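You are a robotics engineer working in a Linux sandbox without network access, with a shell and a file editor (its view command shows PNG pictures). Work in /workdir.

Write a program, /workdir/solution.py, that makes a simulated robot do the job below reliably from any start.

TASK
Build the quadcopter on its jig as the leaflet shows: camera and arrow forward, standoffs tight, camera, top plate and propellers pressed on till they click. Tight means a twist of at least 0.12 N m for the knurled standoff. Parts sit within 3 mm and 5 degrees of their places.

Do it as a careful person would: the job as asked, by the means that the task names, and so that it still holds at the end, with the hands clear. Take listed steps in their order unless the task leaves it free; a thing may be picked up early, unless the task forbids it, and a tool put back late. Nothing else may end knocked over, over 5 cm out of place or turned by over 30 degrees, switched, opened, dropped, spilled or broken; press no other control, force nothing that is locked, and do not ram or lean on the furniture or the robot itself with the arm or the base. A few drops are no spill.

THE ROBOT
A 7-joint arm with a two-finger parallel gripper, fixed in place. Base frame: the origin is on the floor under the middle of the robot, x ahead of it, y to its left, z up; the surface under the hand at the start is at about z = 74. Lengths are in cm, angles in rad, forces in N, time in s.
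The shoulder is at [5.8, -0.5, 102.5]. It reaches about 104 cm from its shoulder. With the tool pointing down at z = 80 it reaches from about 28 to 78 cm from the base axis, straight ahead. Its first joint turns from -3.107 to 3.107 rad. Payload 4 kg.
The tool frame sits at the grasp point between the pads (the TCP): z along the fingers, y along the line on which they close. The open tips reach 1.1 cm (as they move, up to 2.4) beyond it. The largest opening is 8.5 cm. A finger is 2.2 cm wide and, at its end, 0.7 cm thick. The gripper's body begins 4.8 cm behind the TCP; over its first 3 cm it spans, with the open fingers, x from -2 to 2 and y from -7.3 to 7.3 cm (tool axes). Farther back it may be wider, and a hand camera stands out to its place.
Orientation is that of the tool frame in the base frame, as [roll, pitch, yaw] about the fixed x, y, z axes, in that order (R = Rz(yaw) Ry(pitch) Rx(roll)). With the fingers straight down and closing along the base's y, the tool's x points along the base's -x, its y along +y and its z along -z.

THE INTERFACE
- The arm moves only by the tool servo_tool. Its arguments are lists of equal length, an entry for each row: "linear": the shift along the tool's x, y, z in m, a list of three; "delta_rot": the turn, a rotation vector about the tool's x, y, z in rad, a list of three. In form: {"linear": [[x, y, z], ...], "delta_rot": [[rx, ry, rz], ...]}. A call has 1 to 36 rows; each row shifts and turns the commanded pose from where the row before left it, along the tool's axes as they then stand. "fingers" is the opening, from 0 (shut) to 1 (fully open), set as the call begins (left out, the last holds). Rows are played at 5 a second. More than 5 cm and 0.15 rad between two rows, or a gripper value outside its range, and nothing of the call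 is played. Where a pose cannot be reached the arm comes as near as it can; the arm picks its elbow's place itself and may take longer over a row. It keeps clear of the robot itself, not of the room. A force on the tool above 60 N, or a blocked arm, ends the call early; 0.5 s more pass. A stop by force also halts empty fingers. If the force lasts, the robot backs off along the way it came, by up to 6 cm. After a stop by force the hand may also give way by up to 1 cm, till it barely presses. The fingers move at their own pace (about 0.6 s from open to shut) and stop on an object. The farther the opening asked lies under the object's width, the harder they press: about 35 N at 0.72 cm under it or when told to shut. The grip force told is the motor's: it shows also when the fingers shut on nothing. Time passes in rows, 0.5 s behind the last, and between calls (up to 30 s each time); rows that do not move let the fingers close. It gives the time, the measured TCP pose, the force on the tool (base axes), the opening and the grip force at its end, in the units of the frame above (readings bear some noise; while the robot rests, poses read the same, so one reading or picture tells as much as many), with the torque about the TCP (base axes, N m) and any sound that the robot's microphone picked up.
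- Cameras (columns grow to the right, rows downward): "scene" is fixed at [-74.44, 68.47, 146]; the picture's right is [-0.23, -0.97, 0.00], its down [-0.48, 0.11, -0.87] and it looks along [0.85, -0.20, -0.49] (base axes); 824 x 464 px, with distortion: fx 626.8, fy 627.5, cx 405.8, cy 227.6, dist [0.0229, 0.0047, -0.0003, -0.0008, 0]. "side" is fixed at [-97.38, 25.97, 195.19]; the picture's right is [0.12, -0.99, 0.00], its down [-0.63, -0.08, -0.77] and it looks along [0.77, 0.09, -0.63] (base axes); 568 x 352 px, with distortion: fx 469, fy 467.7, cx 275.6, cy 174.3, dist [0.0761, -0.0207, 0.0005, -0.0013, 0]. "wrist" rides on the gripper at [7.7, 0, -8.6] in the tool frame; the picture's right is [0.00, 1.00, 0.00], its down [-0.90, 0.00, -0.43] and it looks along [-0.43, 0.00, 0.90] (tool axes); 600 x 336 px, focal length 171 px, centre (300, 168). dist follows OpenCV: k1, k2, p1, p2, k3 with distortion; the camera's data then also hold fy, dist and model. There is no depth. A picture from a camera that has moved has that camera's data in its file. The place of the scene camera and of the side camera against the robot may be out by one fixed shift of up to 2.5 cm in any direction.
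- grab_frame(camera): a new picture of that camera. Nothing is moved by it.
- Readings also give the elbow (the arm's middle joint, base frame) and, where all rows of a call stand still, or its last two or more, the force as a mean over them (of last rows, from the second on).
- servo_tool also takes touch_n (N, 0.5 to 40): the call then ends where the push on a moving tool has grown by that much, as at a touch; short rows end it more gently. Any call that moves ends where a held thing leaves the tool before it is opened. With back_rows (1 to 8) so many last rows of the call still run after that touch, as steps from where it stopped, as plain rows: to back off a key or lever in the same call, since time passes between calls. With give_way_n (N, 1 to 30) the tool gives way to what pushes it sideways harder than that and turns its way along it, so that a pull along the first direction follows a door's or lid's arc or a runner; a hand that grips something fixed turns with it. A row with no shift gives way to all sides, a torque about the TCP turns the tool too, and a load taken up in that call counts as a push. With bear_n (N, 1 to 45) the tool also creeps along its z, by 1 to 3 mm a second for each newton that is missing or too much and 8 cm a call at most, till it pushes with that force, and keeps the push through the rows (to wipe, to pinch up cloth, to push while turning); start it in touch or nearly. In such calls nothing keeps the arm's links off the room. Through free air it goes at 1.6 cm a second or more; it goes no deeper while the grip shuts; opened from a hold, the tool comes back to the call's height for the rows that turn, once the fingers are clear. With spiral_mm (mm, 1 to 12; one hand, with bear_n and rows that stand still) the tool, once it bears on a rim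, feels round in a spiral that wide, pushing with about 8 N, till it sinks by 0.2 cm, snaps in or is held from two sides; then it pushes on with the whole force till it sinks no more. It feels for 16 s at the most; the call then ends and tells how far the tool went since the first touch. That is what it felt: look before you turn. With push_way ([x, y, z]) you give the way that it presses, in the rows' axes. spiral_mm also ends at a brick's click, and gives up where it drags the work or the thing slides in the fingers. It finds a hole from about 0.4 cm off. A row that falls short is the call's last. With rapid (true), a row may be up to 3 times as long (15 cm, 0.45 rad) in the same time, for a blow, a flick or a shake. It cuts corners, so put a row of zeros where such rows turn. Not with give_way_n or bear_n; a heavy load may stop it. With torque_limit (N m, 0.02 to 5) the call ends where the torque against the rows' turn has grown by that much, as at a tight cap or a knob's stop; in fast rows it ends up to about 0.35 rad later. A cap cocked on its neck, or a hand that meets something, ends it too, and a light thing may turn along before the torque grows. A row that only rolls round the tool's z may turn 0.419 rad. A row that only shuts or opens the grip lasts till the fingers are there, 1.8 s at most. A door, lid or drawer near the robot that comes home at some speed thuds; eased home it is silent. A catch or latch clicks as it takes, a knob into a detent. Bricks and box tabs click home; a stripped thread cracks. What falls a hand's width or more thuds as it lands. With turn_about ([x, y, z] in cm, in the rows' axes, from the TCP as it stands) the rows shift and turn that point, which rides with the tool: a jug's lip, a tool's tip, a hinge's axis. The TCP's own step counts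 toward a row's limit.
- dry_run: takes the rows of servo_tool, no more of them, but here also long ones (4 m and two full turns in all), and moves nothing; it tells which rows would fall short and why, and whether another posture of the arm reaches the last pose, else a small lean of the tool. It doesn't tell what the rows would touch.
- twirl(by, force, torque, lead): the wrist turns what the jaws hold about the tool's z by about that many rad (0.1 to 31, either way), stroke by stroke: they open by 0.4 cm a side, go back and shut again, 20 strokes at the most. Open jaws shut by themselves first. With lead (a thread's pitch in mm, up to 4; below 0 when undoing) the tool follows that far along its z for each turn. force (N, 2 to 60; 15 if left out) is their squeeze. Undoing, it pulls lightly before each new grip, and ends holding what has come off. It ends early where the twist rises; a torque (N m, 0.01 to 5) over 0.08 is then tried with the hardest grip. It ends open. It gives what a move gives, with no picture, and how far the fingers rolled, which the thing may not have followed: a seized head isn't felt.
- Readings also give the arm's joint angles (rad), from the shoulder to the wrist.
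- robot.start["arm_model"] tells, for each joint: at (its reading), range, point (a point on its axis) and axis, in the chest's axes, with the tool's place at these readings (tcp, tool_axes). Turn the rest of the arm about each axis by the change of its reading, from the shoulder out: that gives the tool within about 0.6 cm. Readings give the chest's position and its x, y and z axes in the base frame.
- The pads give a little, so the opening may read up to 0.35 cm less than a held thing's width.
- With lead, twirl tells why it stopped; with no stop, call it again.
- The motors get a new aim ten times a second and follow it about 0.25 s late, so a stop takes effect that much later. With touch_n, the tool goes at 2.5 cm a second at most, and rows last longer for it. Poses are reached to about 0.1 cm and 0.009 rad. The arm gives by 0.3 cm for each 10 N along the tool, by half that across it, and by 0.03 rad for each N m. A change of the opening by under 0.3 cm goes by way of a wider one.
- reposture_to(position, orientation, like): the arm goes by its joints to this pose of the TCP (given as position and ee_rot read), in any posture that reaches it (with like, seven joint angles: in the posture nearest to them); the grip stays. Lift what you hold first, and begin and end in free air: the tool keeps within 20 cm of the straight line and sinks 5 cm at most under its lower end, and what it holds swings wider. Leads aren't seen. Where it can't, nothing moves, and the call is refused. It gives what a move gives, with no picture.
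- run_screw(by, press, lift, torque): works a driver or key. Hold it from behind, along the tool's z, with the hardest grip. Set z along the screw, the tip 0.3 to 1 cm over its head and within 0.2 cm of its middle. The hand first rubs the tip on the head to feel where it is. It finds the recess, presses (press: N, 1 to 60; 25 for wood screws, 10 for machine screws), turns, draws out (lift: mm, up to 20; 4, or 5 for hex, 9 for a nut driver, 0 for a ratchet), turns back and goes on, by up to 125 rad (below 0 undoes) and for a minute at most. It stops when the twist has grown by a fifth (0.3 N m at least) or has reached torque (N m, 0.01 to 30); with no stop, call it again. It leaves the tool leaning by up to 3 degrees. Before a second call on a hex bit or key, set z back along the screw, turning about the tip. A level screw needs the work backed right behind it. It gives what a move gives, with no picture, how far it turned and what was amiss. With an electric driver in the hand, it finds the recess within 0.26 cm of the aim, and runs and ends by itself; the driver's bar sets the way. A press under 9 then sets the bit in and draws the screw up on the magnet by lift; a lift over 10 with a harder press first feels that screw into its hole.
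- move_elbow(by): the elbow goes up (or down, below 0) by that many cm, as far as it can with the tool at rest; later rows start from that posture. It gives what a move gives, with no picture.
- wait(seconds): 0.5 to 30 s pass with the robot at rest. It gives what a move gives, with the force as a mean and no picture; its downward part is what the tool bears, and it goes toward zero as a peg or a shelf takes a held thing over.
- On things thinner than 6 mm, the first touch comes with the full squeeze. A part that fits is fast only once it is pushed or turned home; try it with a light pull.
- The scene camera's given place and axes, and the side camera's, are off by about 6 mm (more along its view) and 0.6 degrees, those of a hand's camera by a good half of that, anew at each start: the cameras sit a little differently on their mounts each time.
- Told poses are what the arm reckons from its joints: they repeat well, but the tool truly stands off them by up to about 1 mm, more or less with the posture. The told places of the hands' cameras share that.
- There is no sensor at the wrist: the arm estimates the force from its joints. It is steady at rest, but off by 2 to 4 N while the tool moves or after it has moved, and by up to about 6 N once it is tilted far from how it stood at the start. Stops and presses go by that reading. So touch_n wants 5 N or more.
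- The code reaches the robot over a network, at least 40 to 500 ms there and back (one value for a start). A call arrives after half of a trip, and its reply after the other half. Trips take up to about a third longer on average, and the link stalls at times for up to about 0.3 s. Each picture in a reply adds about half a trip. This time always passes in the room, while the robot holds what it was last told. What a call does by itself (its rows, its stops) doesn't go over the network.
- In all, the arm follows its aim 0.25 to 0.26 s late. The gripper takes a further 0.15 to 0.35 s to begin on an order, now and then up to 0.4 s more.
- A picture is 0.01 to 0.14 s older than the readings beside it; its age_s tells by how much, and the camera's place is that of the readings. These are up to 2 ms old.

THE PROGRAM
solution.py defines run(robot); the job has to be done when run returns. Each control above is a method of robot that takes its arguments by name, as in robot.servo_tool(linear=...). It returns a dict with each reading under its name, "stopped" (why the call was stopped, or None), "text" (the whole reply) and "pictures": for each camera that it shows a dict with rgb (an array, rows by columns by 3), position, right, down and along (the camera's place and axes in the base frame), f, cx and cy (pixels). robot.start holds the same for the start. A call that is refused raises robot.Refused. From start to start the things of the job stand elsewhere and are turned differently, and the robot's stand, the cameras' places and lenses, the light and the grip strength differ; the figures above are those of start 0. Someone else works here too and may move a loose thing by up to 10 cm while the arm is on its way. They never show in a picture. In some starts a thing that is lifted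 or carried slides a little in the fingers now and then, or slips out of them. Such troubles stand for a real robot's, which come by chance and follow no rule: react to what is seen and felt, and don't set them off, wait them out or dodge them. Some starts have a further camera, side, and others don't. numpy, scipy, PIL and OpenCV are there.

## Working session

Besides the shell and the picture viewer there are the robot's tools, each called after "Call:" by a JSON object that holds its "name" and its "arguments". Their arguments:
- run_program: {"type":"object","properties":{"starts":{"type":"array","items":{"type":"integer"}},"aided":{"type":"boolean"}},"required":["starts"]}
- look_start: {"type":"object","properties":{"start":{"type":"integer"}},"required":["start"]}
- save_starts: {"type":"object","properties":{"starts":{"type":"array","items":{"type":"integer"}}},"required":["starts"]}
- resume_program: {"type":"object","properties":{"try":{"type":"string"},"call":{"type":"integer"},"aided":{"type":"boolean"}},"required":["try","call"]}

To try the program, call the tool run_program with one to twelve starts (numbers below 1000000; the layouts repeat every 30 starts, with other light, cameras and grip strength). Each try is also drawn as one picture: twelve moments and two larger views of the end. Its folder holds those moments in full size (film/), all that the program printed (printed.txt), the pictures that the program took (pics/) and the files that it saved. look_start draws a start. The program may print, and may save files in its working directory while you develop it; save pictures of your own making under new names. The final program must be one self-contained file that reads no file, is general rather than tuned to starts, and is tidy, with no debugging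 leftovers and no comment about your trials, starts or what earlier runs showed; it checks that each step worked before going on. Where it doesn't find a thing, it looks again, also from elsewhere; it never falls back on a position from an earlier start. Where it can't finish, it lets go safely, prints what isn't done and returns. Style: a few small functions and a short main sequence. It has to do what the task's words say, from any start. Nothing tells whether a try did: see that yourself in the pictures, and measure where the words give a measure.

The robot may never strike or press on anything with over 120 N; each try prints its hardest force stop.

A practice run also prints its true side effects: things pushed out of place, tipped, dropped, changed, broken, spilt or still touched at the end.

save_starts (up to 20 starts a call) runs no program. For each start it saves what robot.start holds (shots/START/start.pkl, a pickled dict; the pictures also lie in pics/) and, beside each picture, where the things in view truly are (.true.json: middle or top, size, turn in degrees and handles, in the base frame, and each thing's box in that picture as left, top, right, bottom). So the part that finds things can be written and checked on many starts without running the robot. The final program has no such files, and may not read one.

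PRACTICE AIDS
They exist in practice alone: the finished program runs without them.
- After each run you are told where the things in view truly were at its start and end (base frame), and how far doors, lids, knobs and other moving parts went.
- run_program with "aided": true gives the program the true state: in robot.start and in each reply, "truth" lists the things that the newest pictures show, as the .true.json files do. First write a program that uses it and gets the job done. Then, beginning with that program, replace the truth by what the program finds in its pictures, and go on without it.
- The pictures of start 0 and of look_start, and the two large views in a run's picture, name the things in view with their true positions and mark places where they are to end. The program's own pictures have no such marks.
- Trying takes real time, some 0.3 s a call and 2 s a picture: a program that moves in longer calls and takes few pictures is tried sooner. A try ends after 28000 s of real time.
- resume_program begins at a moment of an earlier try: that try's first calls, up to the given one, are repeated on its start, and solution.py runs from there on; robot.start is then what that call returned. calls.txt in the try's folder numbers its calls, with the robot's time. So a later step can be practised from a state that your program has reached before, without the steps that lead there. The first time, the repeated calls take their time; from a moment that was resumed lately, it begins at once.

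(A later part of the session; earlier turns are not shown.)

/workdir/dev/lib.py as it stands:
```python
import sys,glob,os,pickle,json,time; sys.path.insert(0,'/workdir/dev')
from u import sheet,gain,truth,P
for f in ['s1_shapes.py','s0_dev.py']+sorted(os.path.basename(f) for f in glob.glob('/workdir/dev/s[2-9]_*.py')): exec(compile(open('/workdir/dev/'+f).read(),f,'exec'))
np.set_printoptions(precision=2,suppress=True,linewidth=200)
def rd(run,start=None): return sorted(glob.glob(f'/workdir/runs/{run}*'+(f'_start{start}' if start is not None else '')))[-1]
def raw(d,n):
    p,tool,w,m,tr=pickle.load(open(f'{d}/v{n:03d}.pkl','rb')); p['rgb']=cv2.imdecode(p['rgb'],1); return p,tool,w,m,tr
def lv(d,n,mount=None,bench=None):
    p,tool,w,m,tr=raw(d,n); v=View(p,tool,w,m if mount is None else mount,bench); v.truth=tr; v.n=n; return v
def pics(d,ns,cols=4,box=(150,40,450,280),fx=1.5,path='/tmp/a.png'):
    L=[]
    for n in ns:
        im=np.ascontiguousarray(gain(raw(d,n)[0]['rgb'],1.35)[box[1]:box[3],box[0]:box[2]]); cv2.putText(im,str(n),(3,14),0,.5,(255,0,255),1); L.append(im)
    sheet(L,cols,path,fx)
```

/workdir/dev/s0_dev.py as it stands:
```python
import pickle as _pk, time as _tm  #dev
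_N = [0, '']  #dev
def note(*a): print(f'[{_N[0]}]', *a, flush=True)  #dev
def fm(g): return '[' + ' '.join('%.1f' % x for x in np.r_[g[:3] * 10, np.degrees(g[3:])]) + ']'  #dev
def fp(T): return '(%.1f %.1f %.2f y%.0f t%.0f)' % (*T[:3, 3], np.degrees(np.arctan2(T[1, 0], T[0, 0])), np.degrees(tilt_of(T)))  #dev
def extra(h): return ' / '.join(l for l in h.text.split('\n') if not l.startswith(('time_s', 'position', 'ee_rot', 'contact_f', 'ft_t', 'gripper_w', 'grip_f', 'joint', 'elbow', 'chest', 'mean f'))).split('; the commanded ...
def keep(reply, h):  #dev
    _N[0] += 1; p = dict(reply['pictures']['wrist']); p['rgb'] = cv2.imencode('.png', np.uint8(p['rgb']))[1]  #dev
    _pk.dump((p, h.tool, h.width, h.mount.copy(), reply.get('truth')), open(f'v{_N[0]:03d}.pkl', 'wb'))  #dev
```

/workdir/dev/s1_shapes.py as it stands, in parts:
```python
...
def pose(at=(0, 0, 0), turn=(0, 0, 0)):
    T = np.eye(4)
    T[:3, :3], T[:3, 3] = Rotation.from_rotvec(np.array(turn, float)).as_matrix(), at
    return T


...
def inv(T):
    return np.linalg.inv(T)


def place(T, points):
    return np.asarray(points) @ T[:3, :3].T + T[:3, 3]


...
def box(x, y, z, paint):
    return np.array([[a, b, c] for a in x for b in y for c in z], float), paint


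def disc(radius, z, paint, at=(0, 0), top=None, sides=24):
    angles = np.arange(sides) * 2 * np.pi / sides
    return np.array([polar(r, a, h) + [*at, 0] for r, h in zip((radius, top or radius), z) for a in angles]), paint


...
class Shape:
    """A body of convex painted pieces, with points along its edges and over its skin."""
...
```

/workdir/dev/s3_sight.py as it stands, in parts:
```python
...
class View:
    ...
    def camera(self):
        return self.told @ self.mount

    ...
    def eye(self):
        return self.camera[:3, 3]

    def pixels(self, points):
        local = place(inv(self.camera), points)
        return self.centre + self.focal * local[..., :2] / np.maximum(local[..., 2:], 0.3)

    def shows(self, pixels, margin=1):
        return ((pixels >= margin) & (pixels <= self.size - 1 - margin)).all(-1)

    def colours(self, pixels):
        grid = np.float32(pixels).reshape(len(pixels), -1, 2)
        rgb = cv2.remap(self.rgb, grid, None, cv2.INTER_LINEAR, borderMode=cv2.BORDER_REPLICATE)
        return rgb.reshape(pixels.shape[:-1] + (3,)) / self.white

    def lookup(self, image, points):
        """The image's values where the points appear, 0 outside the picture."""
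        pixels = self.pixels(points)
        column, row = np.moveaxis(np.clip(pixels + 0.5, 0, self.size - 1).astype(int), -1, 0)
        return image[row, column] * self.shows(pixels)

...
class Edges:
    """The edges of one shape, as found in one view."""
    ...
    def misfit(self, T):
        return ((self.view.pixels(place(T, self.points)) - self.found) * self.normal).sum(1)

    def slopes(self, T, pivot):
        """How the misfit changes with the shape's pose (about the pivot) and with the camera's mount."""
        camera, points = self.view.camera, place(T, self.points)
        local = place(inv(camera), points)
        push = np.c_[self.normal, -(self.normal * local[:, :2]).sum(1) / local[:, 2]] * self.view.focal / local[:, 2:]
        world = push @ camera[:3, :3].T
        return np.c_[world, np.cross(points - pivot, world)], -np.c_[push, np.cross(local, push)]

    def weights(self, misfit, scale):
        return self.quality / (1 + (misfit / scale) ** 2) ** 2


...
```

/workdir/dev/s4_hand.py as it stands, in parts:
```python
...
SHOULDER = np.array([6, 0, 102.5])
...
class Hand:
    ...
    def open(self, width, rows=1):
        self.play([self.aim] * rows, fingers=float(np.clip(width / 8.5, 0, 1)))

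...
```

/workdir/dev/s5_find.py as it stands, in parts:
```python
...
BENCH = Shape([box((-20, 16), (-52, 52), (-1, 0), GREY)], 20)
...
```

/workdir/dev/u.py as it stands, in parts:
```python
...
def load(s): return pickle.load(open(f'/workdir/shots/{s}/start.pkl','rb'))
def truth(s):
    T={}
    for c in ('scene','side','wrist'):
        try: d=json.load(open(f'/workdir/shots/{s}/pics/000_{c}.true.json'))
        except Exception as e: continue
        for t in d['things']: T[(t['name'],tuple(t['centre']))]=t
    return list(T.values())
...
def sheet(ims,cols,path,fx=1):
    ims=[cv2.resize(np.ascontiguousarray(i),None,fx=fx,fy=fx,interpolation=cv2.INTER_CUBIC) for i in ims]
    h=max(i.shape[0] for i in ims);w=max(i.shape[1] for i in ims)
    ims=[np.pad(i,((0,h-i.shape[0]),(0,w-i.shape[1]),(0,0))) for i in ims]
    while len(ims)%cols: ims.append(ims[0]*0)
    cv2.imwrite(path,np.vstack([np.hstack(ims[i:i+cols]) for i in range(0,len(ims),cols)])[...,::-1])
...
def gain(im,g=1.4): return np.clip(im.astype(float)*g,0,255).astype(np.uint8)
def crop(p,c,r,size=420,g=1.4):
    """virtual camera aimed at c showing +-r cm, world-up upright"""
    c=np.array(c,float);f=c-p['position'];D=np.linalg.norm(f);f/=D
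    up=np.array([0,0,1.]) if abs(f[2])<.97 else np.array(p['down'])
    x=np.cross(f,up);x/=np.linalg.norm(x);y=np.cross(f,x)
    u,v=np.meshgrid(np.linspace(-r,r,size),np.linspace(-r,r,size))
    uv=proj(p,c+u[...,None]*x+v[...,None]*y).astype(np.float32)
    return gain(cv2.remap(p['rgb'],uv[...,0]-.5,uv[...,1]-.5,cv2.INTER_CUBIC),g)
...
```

View /tmp/a.png

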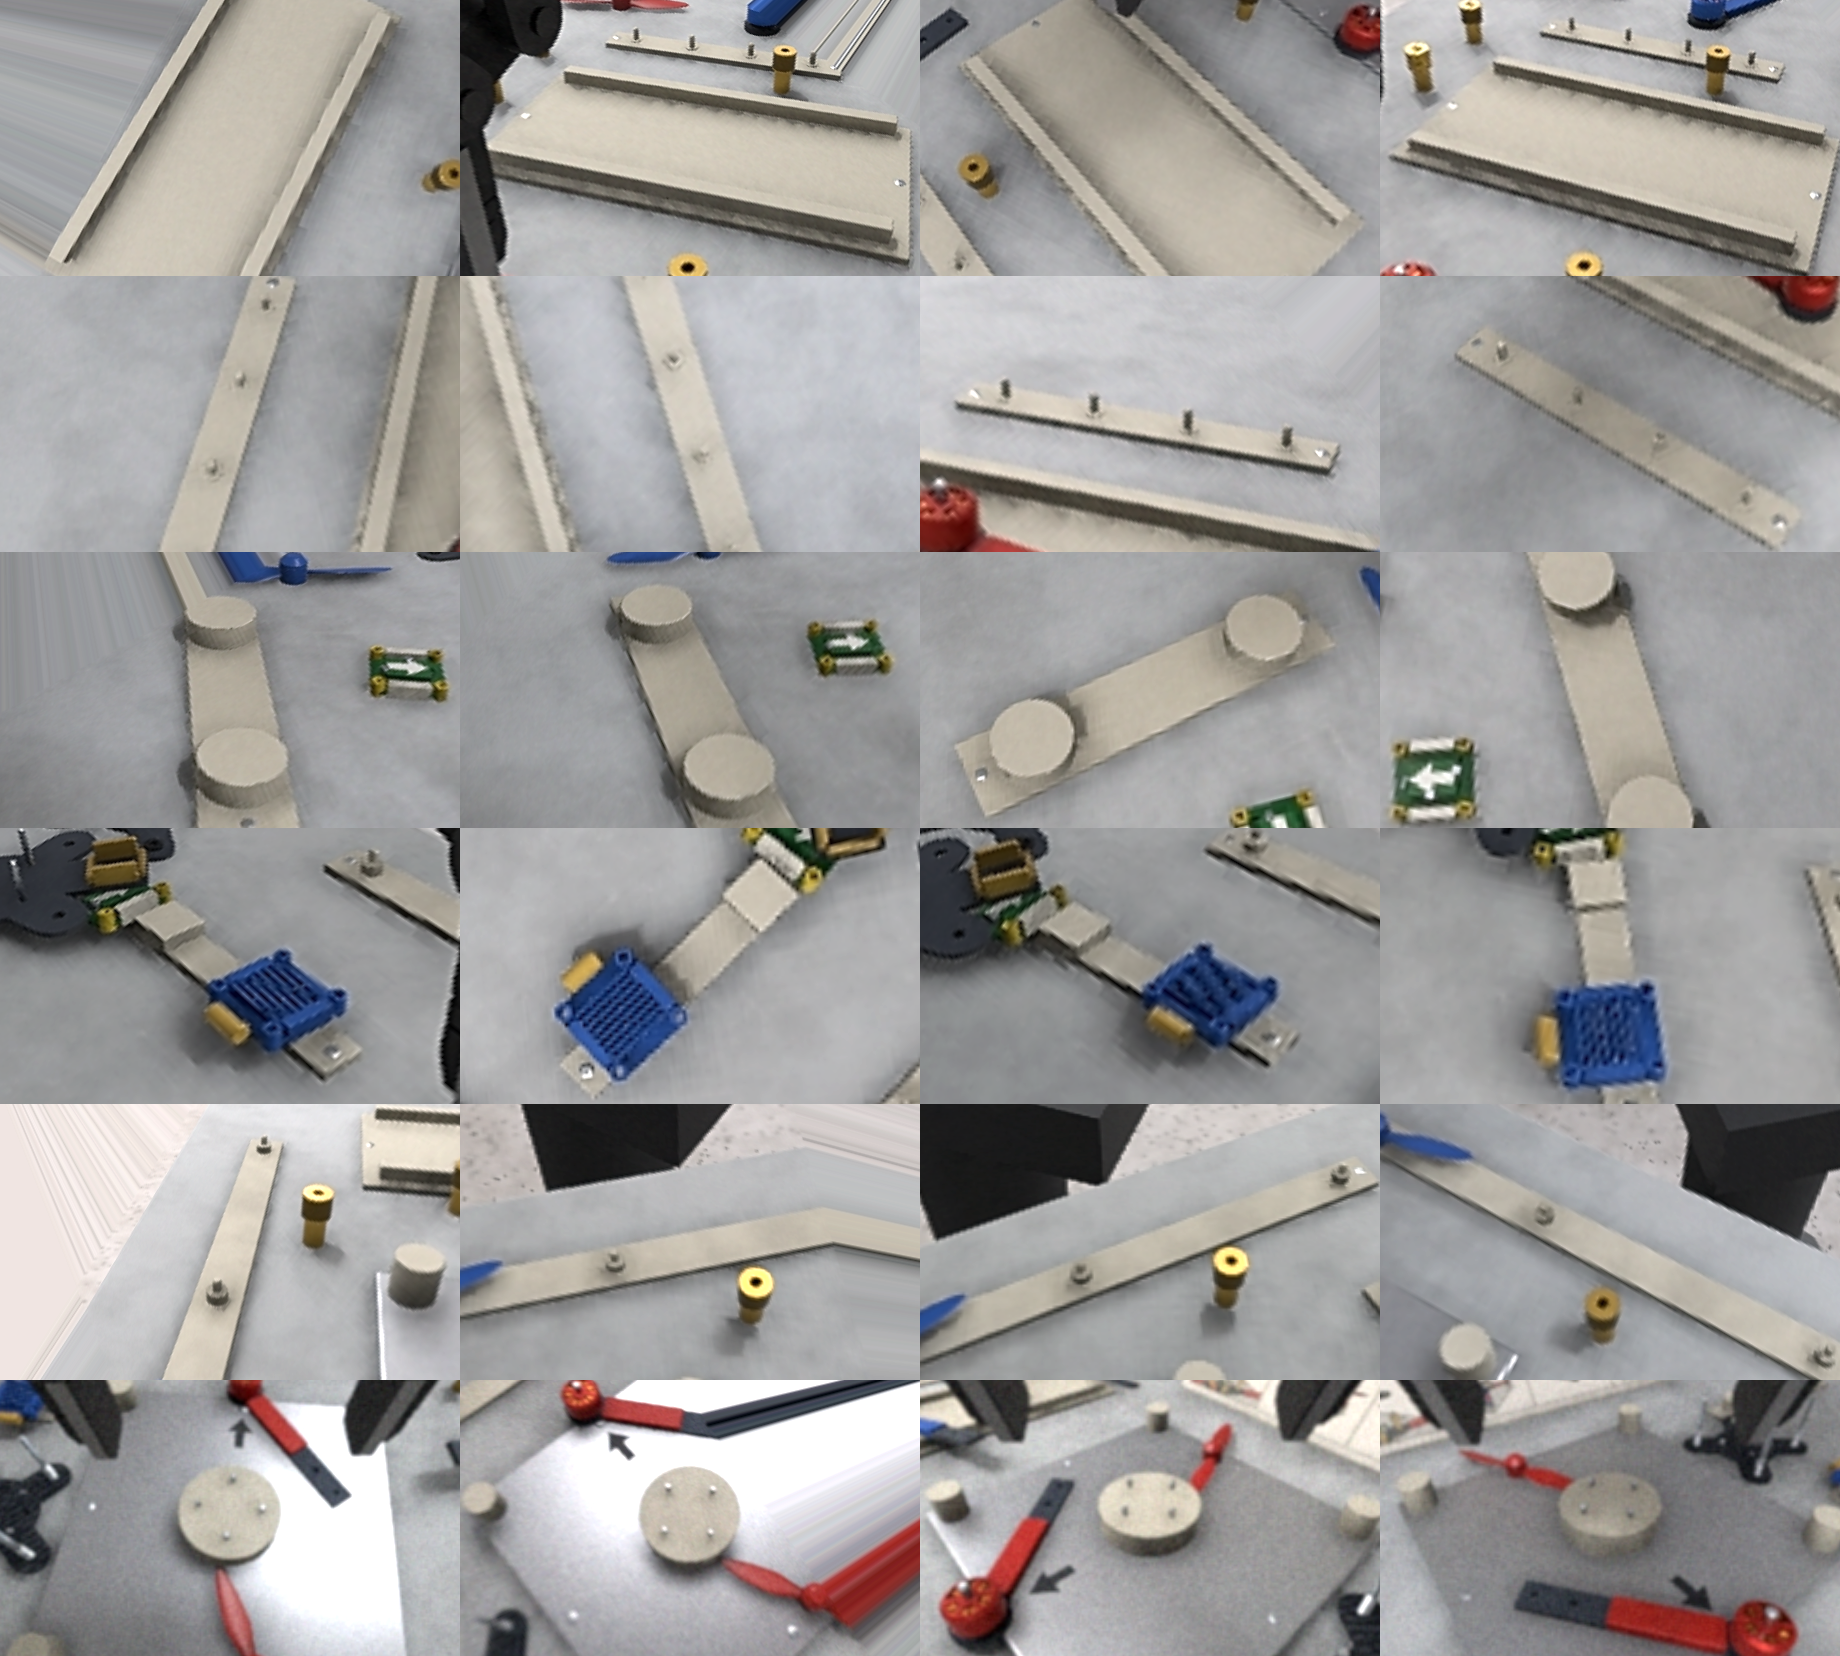

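```bash
cd /workdir/dev; cat > t.py <<'E'
from lib import *
import warnings; warnings.simplefilter('ignore')
from scipy.optimize import least_squares
class O:
    def __init__(s,d): s.__dict__.update(d)
R=dict(
 tray=(dict(x0=-13,x1=12,y0=-32.5,y1=-20.5,z=.3,r0=-12,r1=11,a0=-32,a1=-31,b0=-22,b1=-21,h=1.3),lambda p:[box((p.x0,p.x1),(p.y0,p.y1),(0,p.z),BEIGE),box((p.r0,p.r1),(p.a0,p.a1),(p.z,p.h),BEIGE),box((p.r0,p.r1),(p.b0,p.b1),(p.z,p.h),BEIGE)],(0,-26.5,0)),
 strip=(dict(x0=-8,x1=11,y0=-40.6,y1=-38.4,z=.3),lambda p:[box((p.x0,p.x1),(p.y0,p.y1),(0,p.z),BEIGE)],(1,-39.5,0)),
 pucks=(dict(x0=-8.3,x1=-4.7,y0=19.5,y1=39,z=.3,c=-6.5,a=23.5,b=35.5,r=2,h=1.8),lambda p:[box((p.x0,p.x1),(p.y0,p.y1),(0,p.z),BEIGE),disc(p.r,(p.z,p.h),BEIGE,(p.c,p.a)),disc(p.r,(p.z,p.h),BEIGE,(p.c,p.b))],(-6.5,29,0)),
 blocks=(dict(x0=7.5,x1=9.5,y0=15.5,y1=29,z=.3,c=8.5,a=18.5,b=26.3,r=1,h=1.2),lambda p:[box((p.x0,p.x1),(p.y0,p.y1),(0,p.z),BEIGE)]+[box((p.c-p.r,p.c+p.r),(y-p.r,y+p.r),(p.z,p.h),BEIGE) for y in(p.a,p.b)],(8.5,22,0)),
 rail=(dict(x0=17.8,x1=20.2,y0=-26,y1=26,z=.3),lambda p:[box((p.x0,p.x1),(p.y0,p.y1),(0,p.z),BEIGE)],(19,0,0)))
ALL=[]
for s in(0,1,2,3,4,5,6,7,9,14,19):
    d=rd('010',s); J,m=pickle.load(open(d+'/jig.pkl','rb')); ALL+=[(lv(d,n,m,(BENCH,J)),J) for n in range(2,23)]
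for k,(D,f,c) in R.items():
    V=[(v,J) for v,J in ALL if v.lookup(v.open,place(J,c)[None])[0] and v.shows(v.pixels(place(J,c)),30)]
    V.sort(key=lambda a:(place(a[1],c)-a[0].eye)@a[0].camera[:3,2]); V=V[:70]
    names=list(D); x=np.array([D[n] for n in names],float); x0=x.copy()
    for reach in(6,4,3,2,2):
        pcs=f(O(dict(zip(names,x)))); sh=Shape(pcs,.5)
        # edge points as affine functions of params
        dP=np.zeros((len(sh.edge),3,len(x)))
        for i in range(len(x)):
            y=x.copy(); y[i]+=.01; p2=f(O(dict(zip(names,y))))
            for j,((a,_),(b,_)) in enumerate(zip(pcs,p2)):
                A=np.linalg.lstsq(np.c_[a,np.ones(len(a))],(b-a)/.01,rcond=None)[0]; m=sh.edge_piece==j
                dP[m,:,i]=np.c_[sh.edge[m],np.ones(m.sum())]@A
        H=np.eye(len(x))*2; g=2*(x-x0)
        for v,J in V:
            e=Edges(sh,J,v,[],reach)
            if not len(e.index): continue
            mis=e.misfit(J); S=e.slopes(J,J[:3,3])[0][:,:3]@J[:3,:3]; S=np.einsum('na,nai->ni',S,dP[e.index]); w=e.weights(mis,reach*.6)
            H+=(S.T*w)@S; g+=(S.T*w)@mis
        x-=np.linalg.solve(H,g)
    print(k,{n:round(float(a),2) for n,a in zip(names,x)})
E
time python3 t.py
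```

```text
tray {'x0': -12.97, 'x1': 11.96, 'y0': -32.3, 'y1': -20.63, 'z': 0.36, 'r0': -11.96, 'r1': 10.94, 'a0': -32.21, 'a1': -31.24, 'b0': -22.22, 'b1': -21.23, 'h': 1.46}
strip {'x0': -7.93, 'x1': 10.88, 'y0': -40.66, 'y1': -38.4, 'z': 0.45}
pucks {'x0': -8.44, 'x1': -4.54, 'y0': 19.74, 'y1': 38.65, 'z': 0.42, 'c': -6.5, 'a': 23.0, 'b': 35.4, 'r': 1.9, 'h': 1.76}
blocks {'x0': 7.63, 'x1': 9.5, 'y0': 15.74, 'y1': 28.69, 'z': 0.41, 'c': 8.56, 'a': 18.57, 'b': 25.95, 'r': 1.03, 'h': 1.17}
rail {'x0': 17.75, 'x1': 20.06, 'y0': -26.11, 'y1': 26.03, 'z': 0.32}
real	0m8.702s
user	0m8.271s
sys	0m0.329s
```

```bash
cd /workdir/dev; cat > t.py <<'E'
from lib import *
import warnings; warnings.simplefilter('ignore')
ALL=[]
for s in(0,1,2,3,6,7,9):
    d=rd('010',s); J,m=pickle.load(open(d+'/jig.pkl','rb')); ALL+=[(lv(d,n,m,(BENCH,J)),J) for n in range(2,23)]
def ortho(x0,x1,y0,y1,z,c=.05):
    x,y=np.meshgrid(np.arange(x0,x1,c),np.arange(y0,y1,c),indexing='ij'); S=[]
    for v,J in ALL:
        G=place(J,np.dstack([x,y,0*x+z])); w=v.lookup(v.open,G)*((G-v.eye)@v.camera[:3,2]<28)
        col=v.colours(v.pixels(G)); col[w==0]=np.nan; S.append(np.float16(col))
    im=np.uint8(np.clip(np.nan_to_num(np.nanmedian(np.float32(S),0))*190,0,255))
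    for k in range(int(np.ceil(y0)),int(y1)+1):
        cv2.line(im,(int((k-y0)/c),0),(int((k-y0)/c),8 if k%5 else 18),(255,0,255),1)
    for k in range(int(np.ceil(x0)),int(x1)+1):
        cv2.line(im,(0,int((k-x0)/c)),(8 if k%5 else 18,int((k-x0)/c)),(255,0,255),1)
    return im
L=[ortho(17,21,0,28,z) for z in(.4,.9,1.3,1.7)]+[np.ascontiguousarray(ortho(-9,12,-41.5,-37.5,z).transpose(1,0,2)) for z in(.4,.9,1.3,1.7)]
sheet(L,2,'/tmp/a.png',1.6)
E
time python3 t.py
```

```text
real	0m16.363s
user	0m14.658s
sys	0m1.798s
```

View /tmp/a.png

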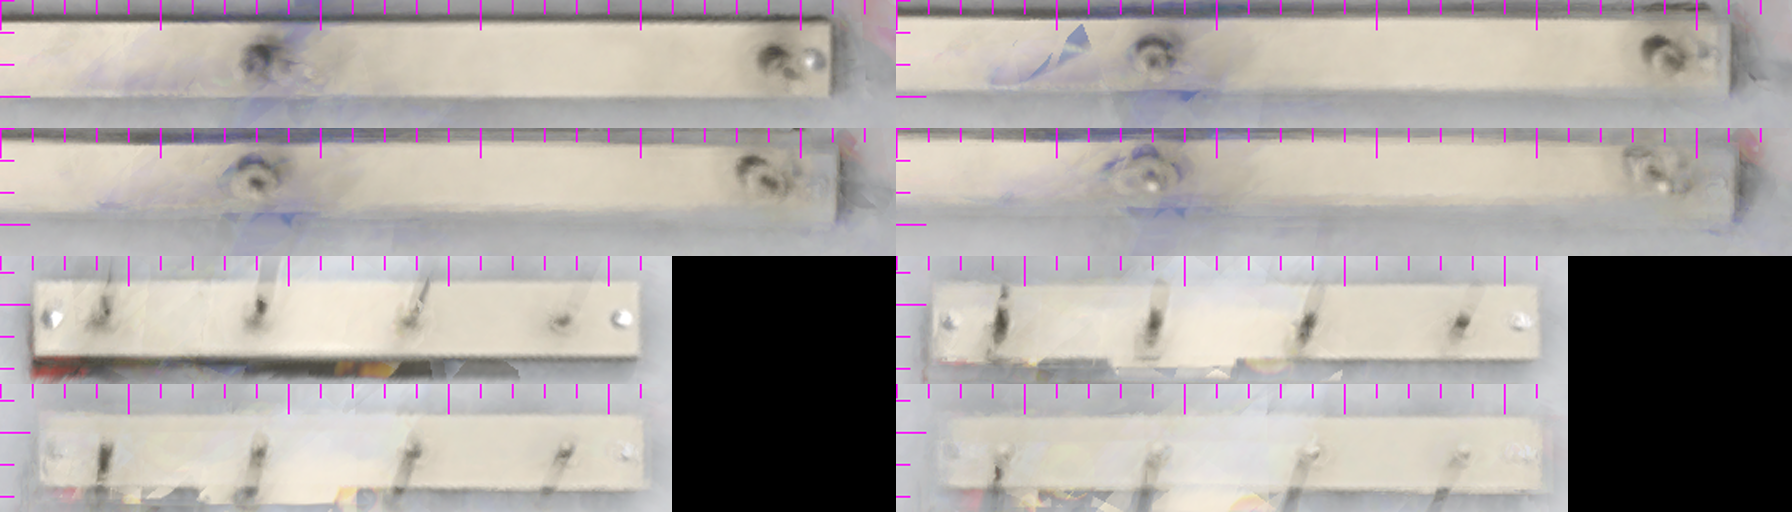

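```bash
cd /workdir/dev
cat > t.py <<'E'
from lib import *
import u
L=[]
for s in(0,3,7,12):
    st=u.load(s); p=st['pictures']['scene']; T=pose(st['position'],Rotation.from_euler('xyz',st['ee_rot']).as_rotvec())
    L.append(u.crop(p,place(T,(3,0,-9)),16,400,1.3))
for s,n in((3,10),(6,14),(14,9),(2,15)):
    L.append(cv2.resize(gain(raw(rd('010',s),n)[0]['rgb'],1.2),(800,448)))
sheet([np.hstack(L[:2]),np.hstack(L[2:4])]+L[4:],2,'/tmp/a.png')
print(sorted({t['name'] for s in range(30) for t in truth(s)}))
E
python3 t.py
```

```text
['antenna top plate', 'blue motor arm', 'blue propeller', 'blue speed controller board', 'clamp plate', 'green flight controller board', 'knurled standoff', 'orange nose camera', 'red motor arm', 'red propeller', 'studded bottom plate']
```

View /tmp/a.png

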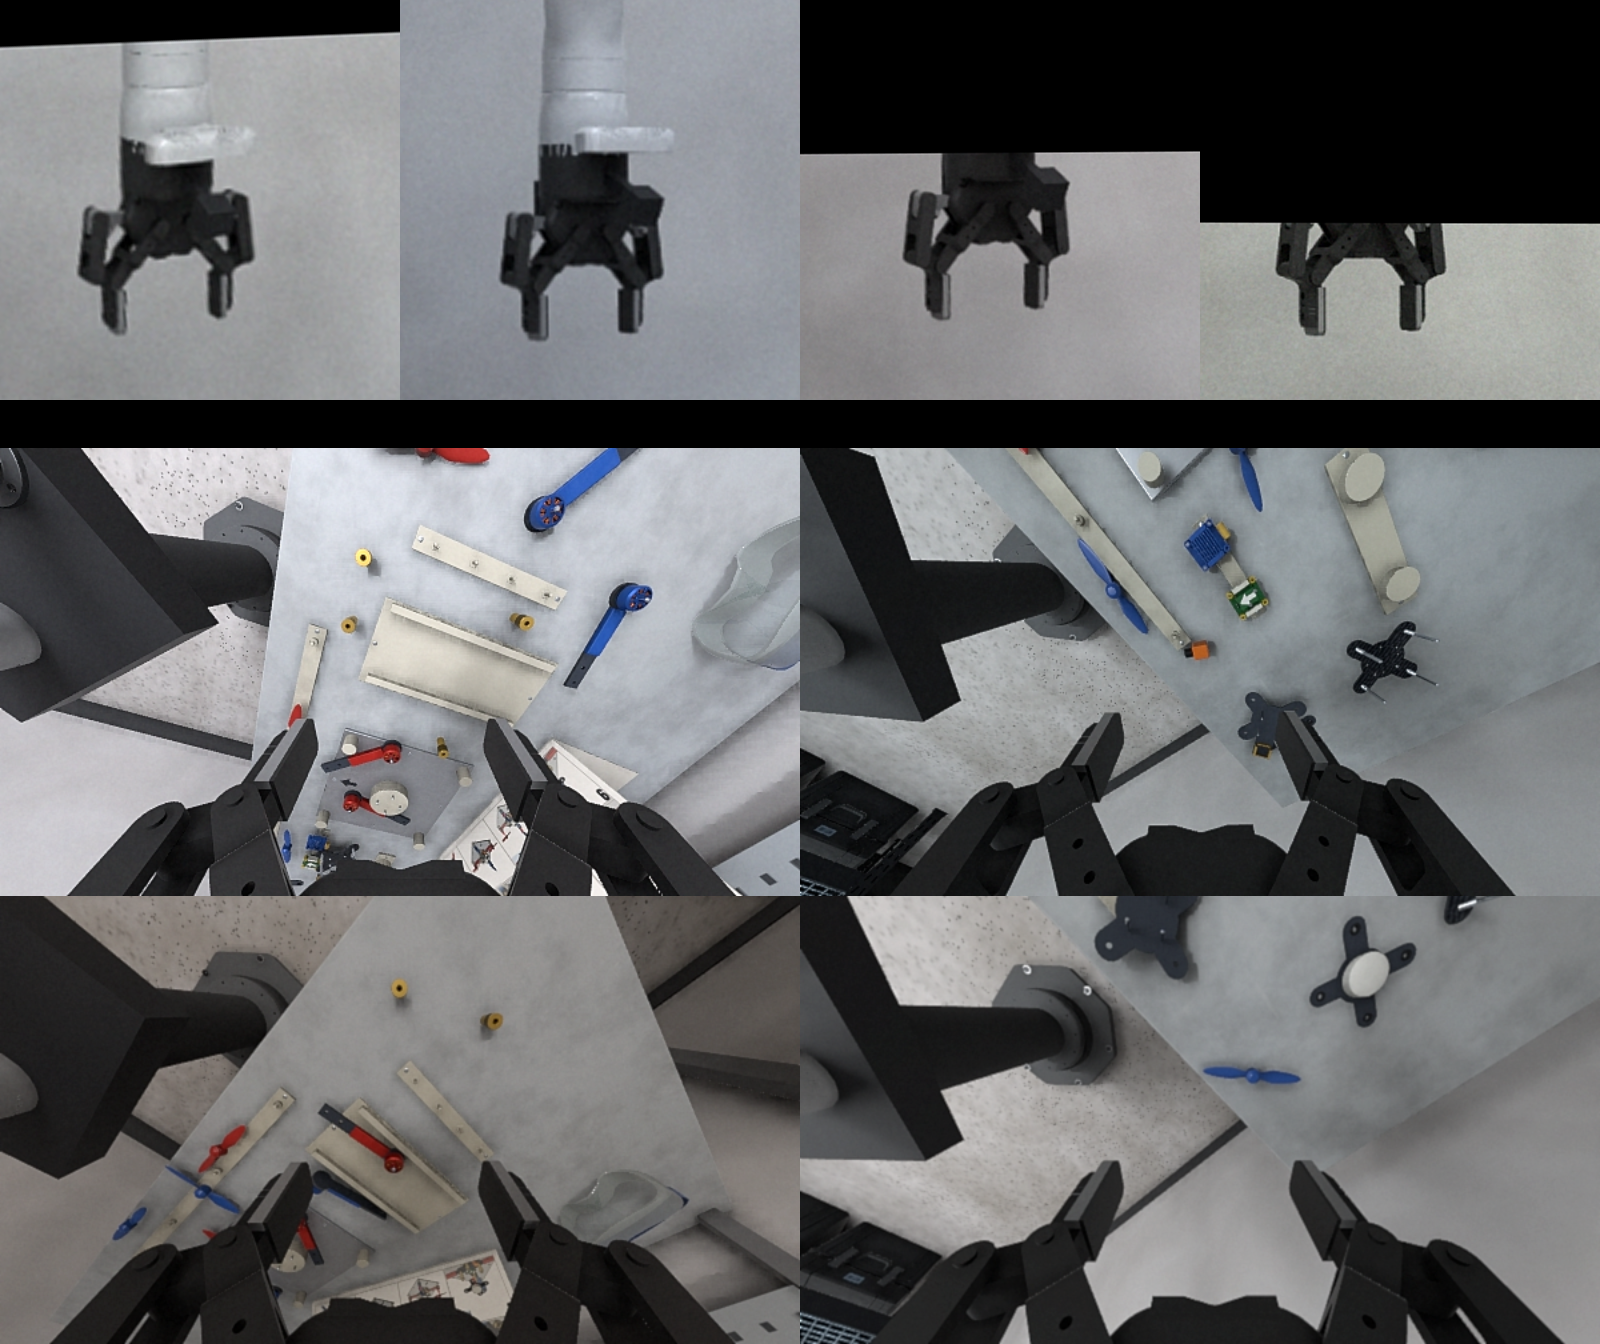

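```bash
cd /workdir/dev; cat > t.py <<'E'
from lib import *
L=[gain(raw(rd('010',s),n)[0]['rgb'],1.1) for s in(3,14,7) for n in(1,12,19)]
sheet(L,3,'/tmp/a.png')
for s in(0,1,2,3,4,5,6,7,8,9,14,19):
    d=rd('010',s); J,m=pickle.load(open(d+'/jig.pkl','rb')); print(s,fp(J),place(inv(J),SHOULDER))
E
python3 t.py
```

```text
0 (47.2 40.1 74.00 y-135 t0) [57.46 -0.76 28.52]
1 (50.7 29.5 73.97 y-135 t0) [ 52.42 -10.87  28.51]
2 (47.2 47.0 74.01 y-135 t0) [62.4   4.16 28.48]
3 (54.4 33.1 74.01 y-135 t0) [ 57.64 -10.86  28.49]
4 (51.8 -15.0 74.02 y180 t0) [ 45.83 -15.02  28.47]
5 (50.7 36.6 74.02 y-135 t0) [57.45 -5.74 28.5 ]
6 (50.8 36.8 73.97 y-135 t0) [57.68 -5.69 28.56]
7 (40.2 47.2 73.97 y-135 t0) [57.57  9.15 28.57]
8 (51.8 5.0 73.95 y180 t0) [45.84  4.97 28.55]
9 (47.3 33.1 74.04 y-135 t0) [52.63 -5.78 28.47]
14 (51.7 -0.1 73.99 y-180 t0) [45.68 -0.12 28.51]
19 (51.8 -4.9 74.00 y-180 t0) [45.86 -4.98 28.47]
```

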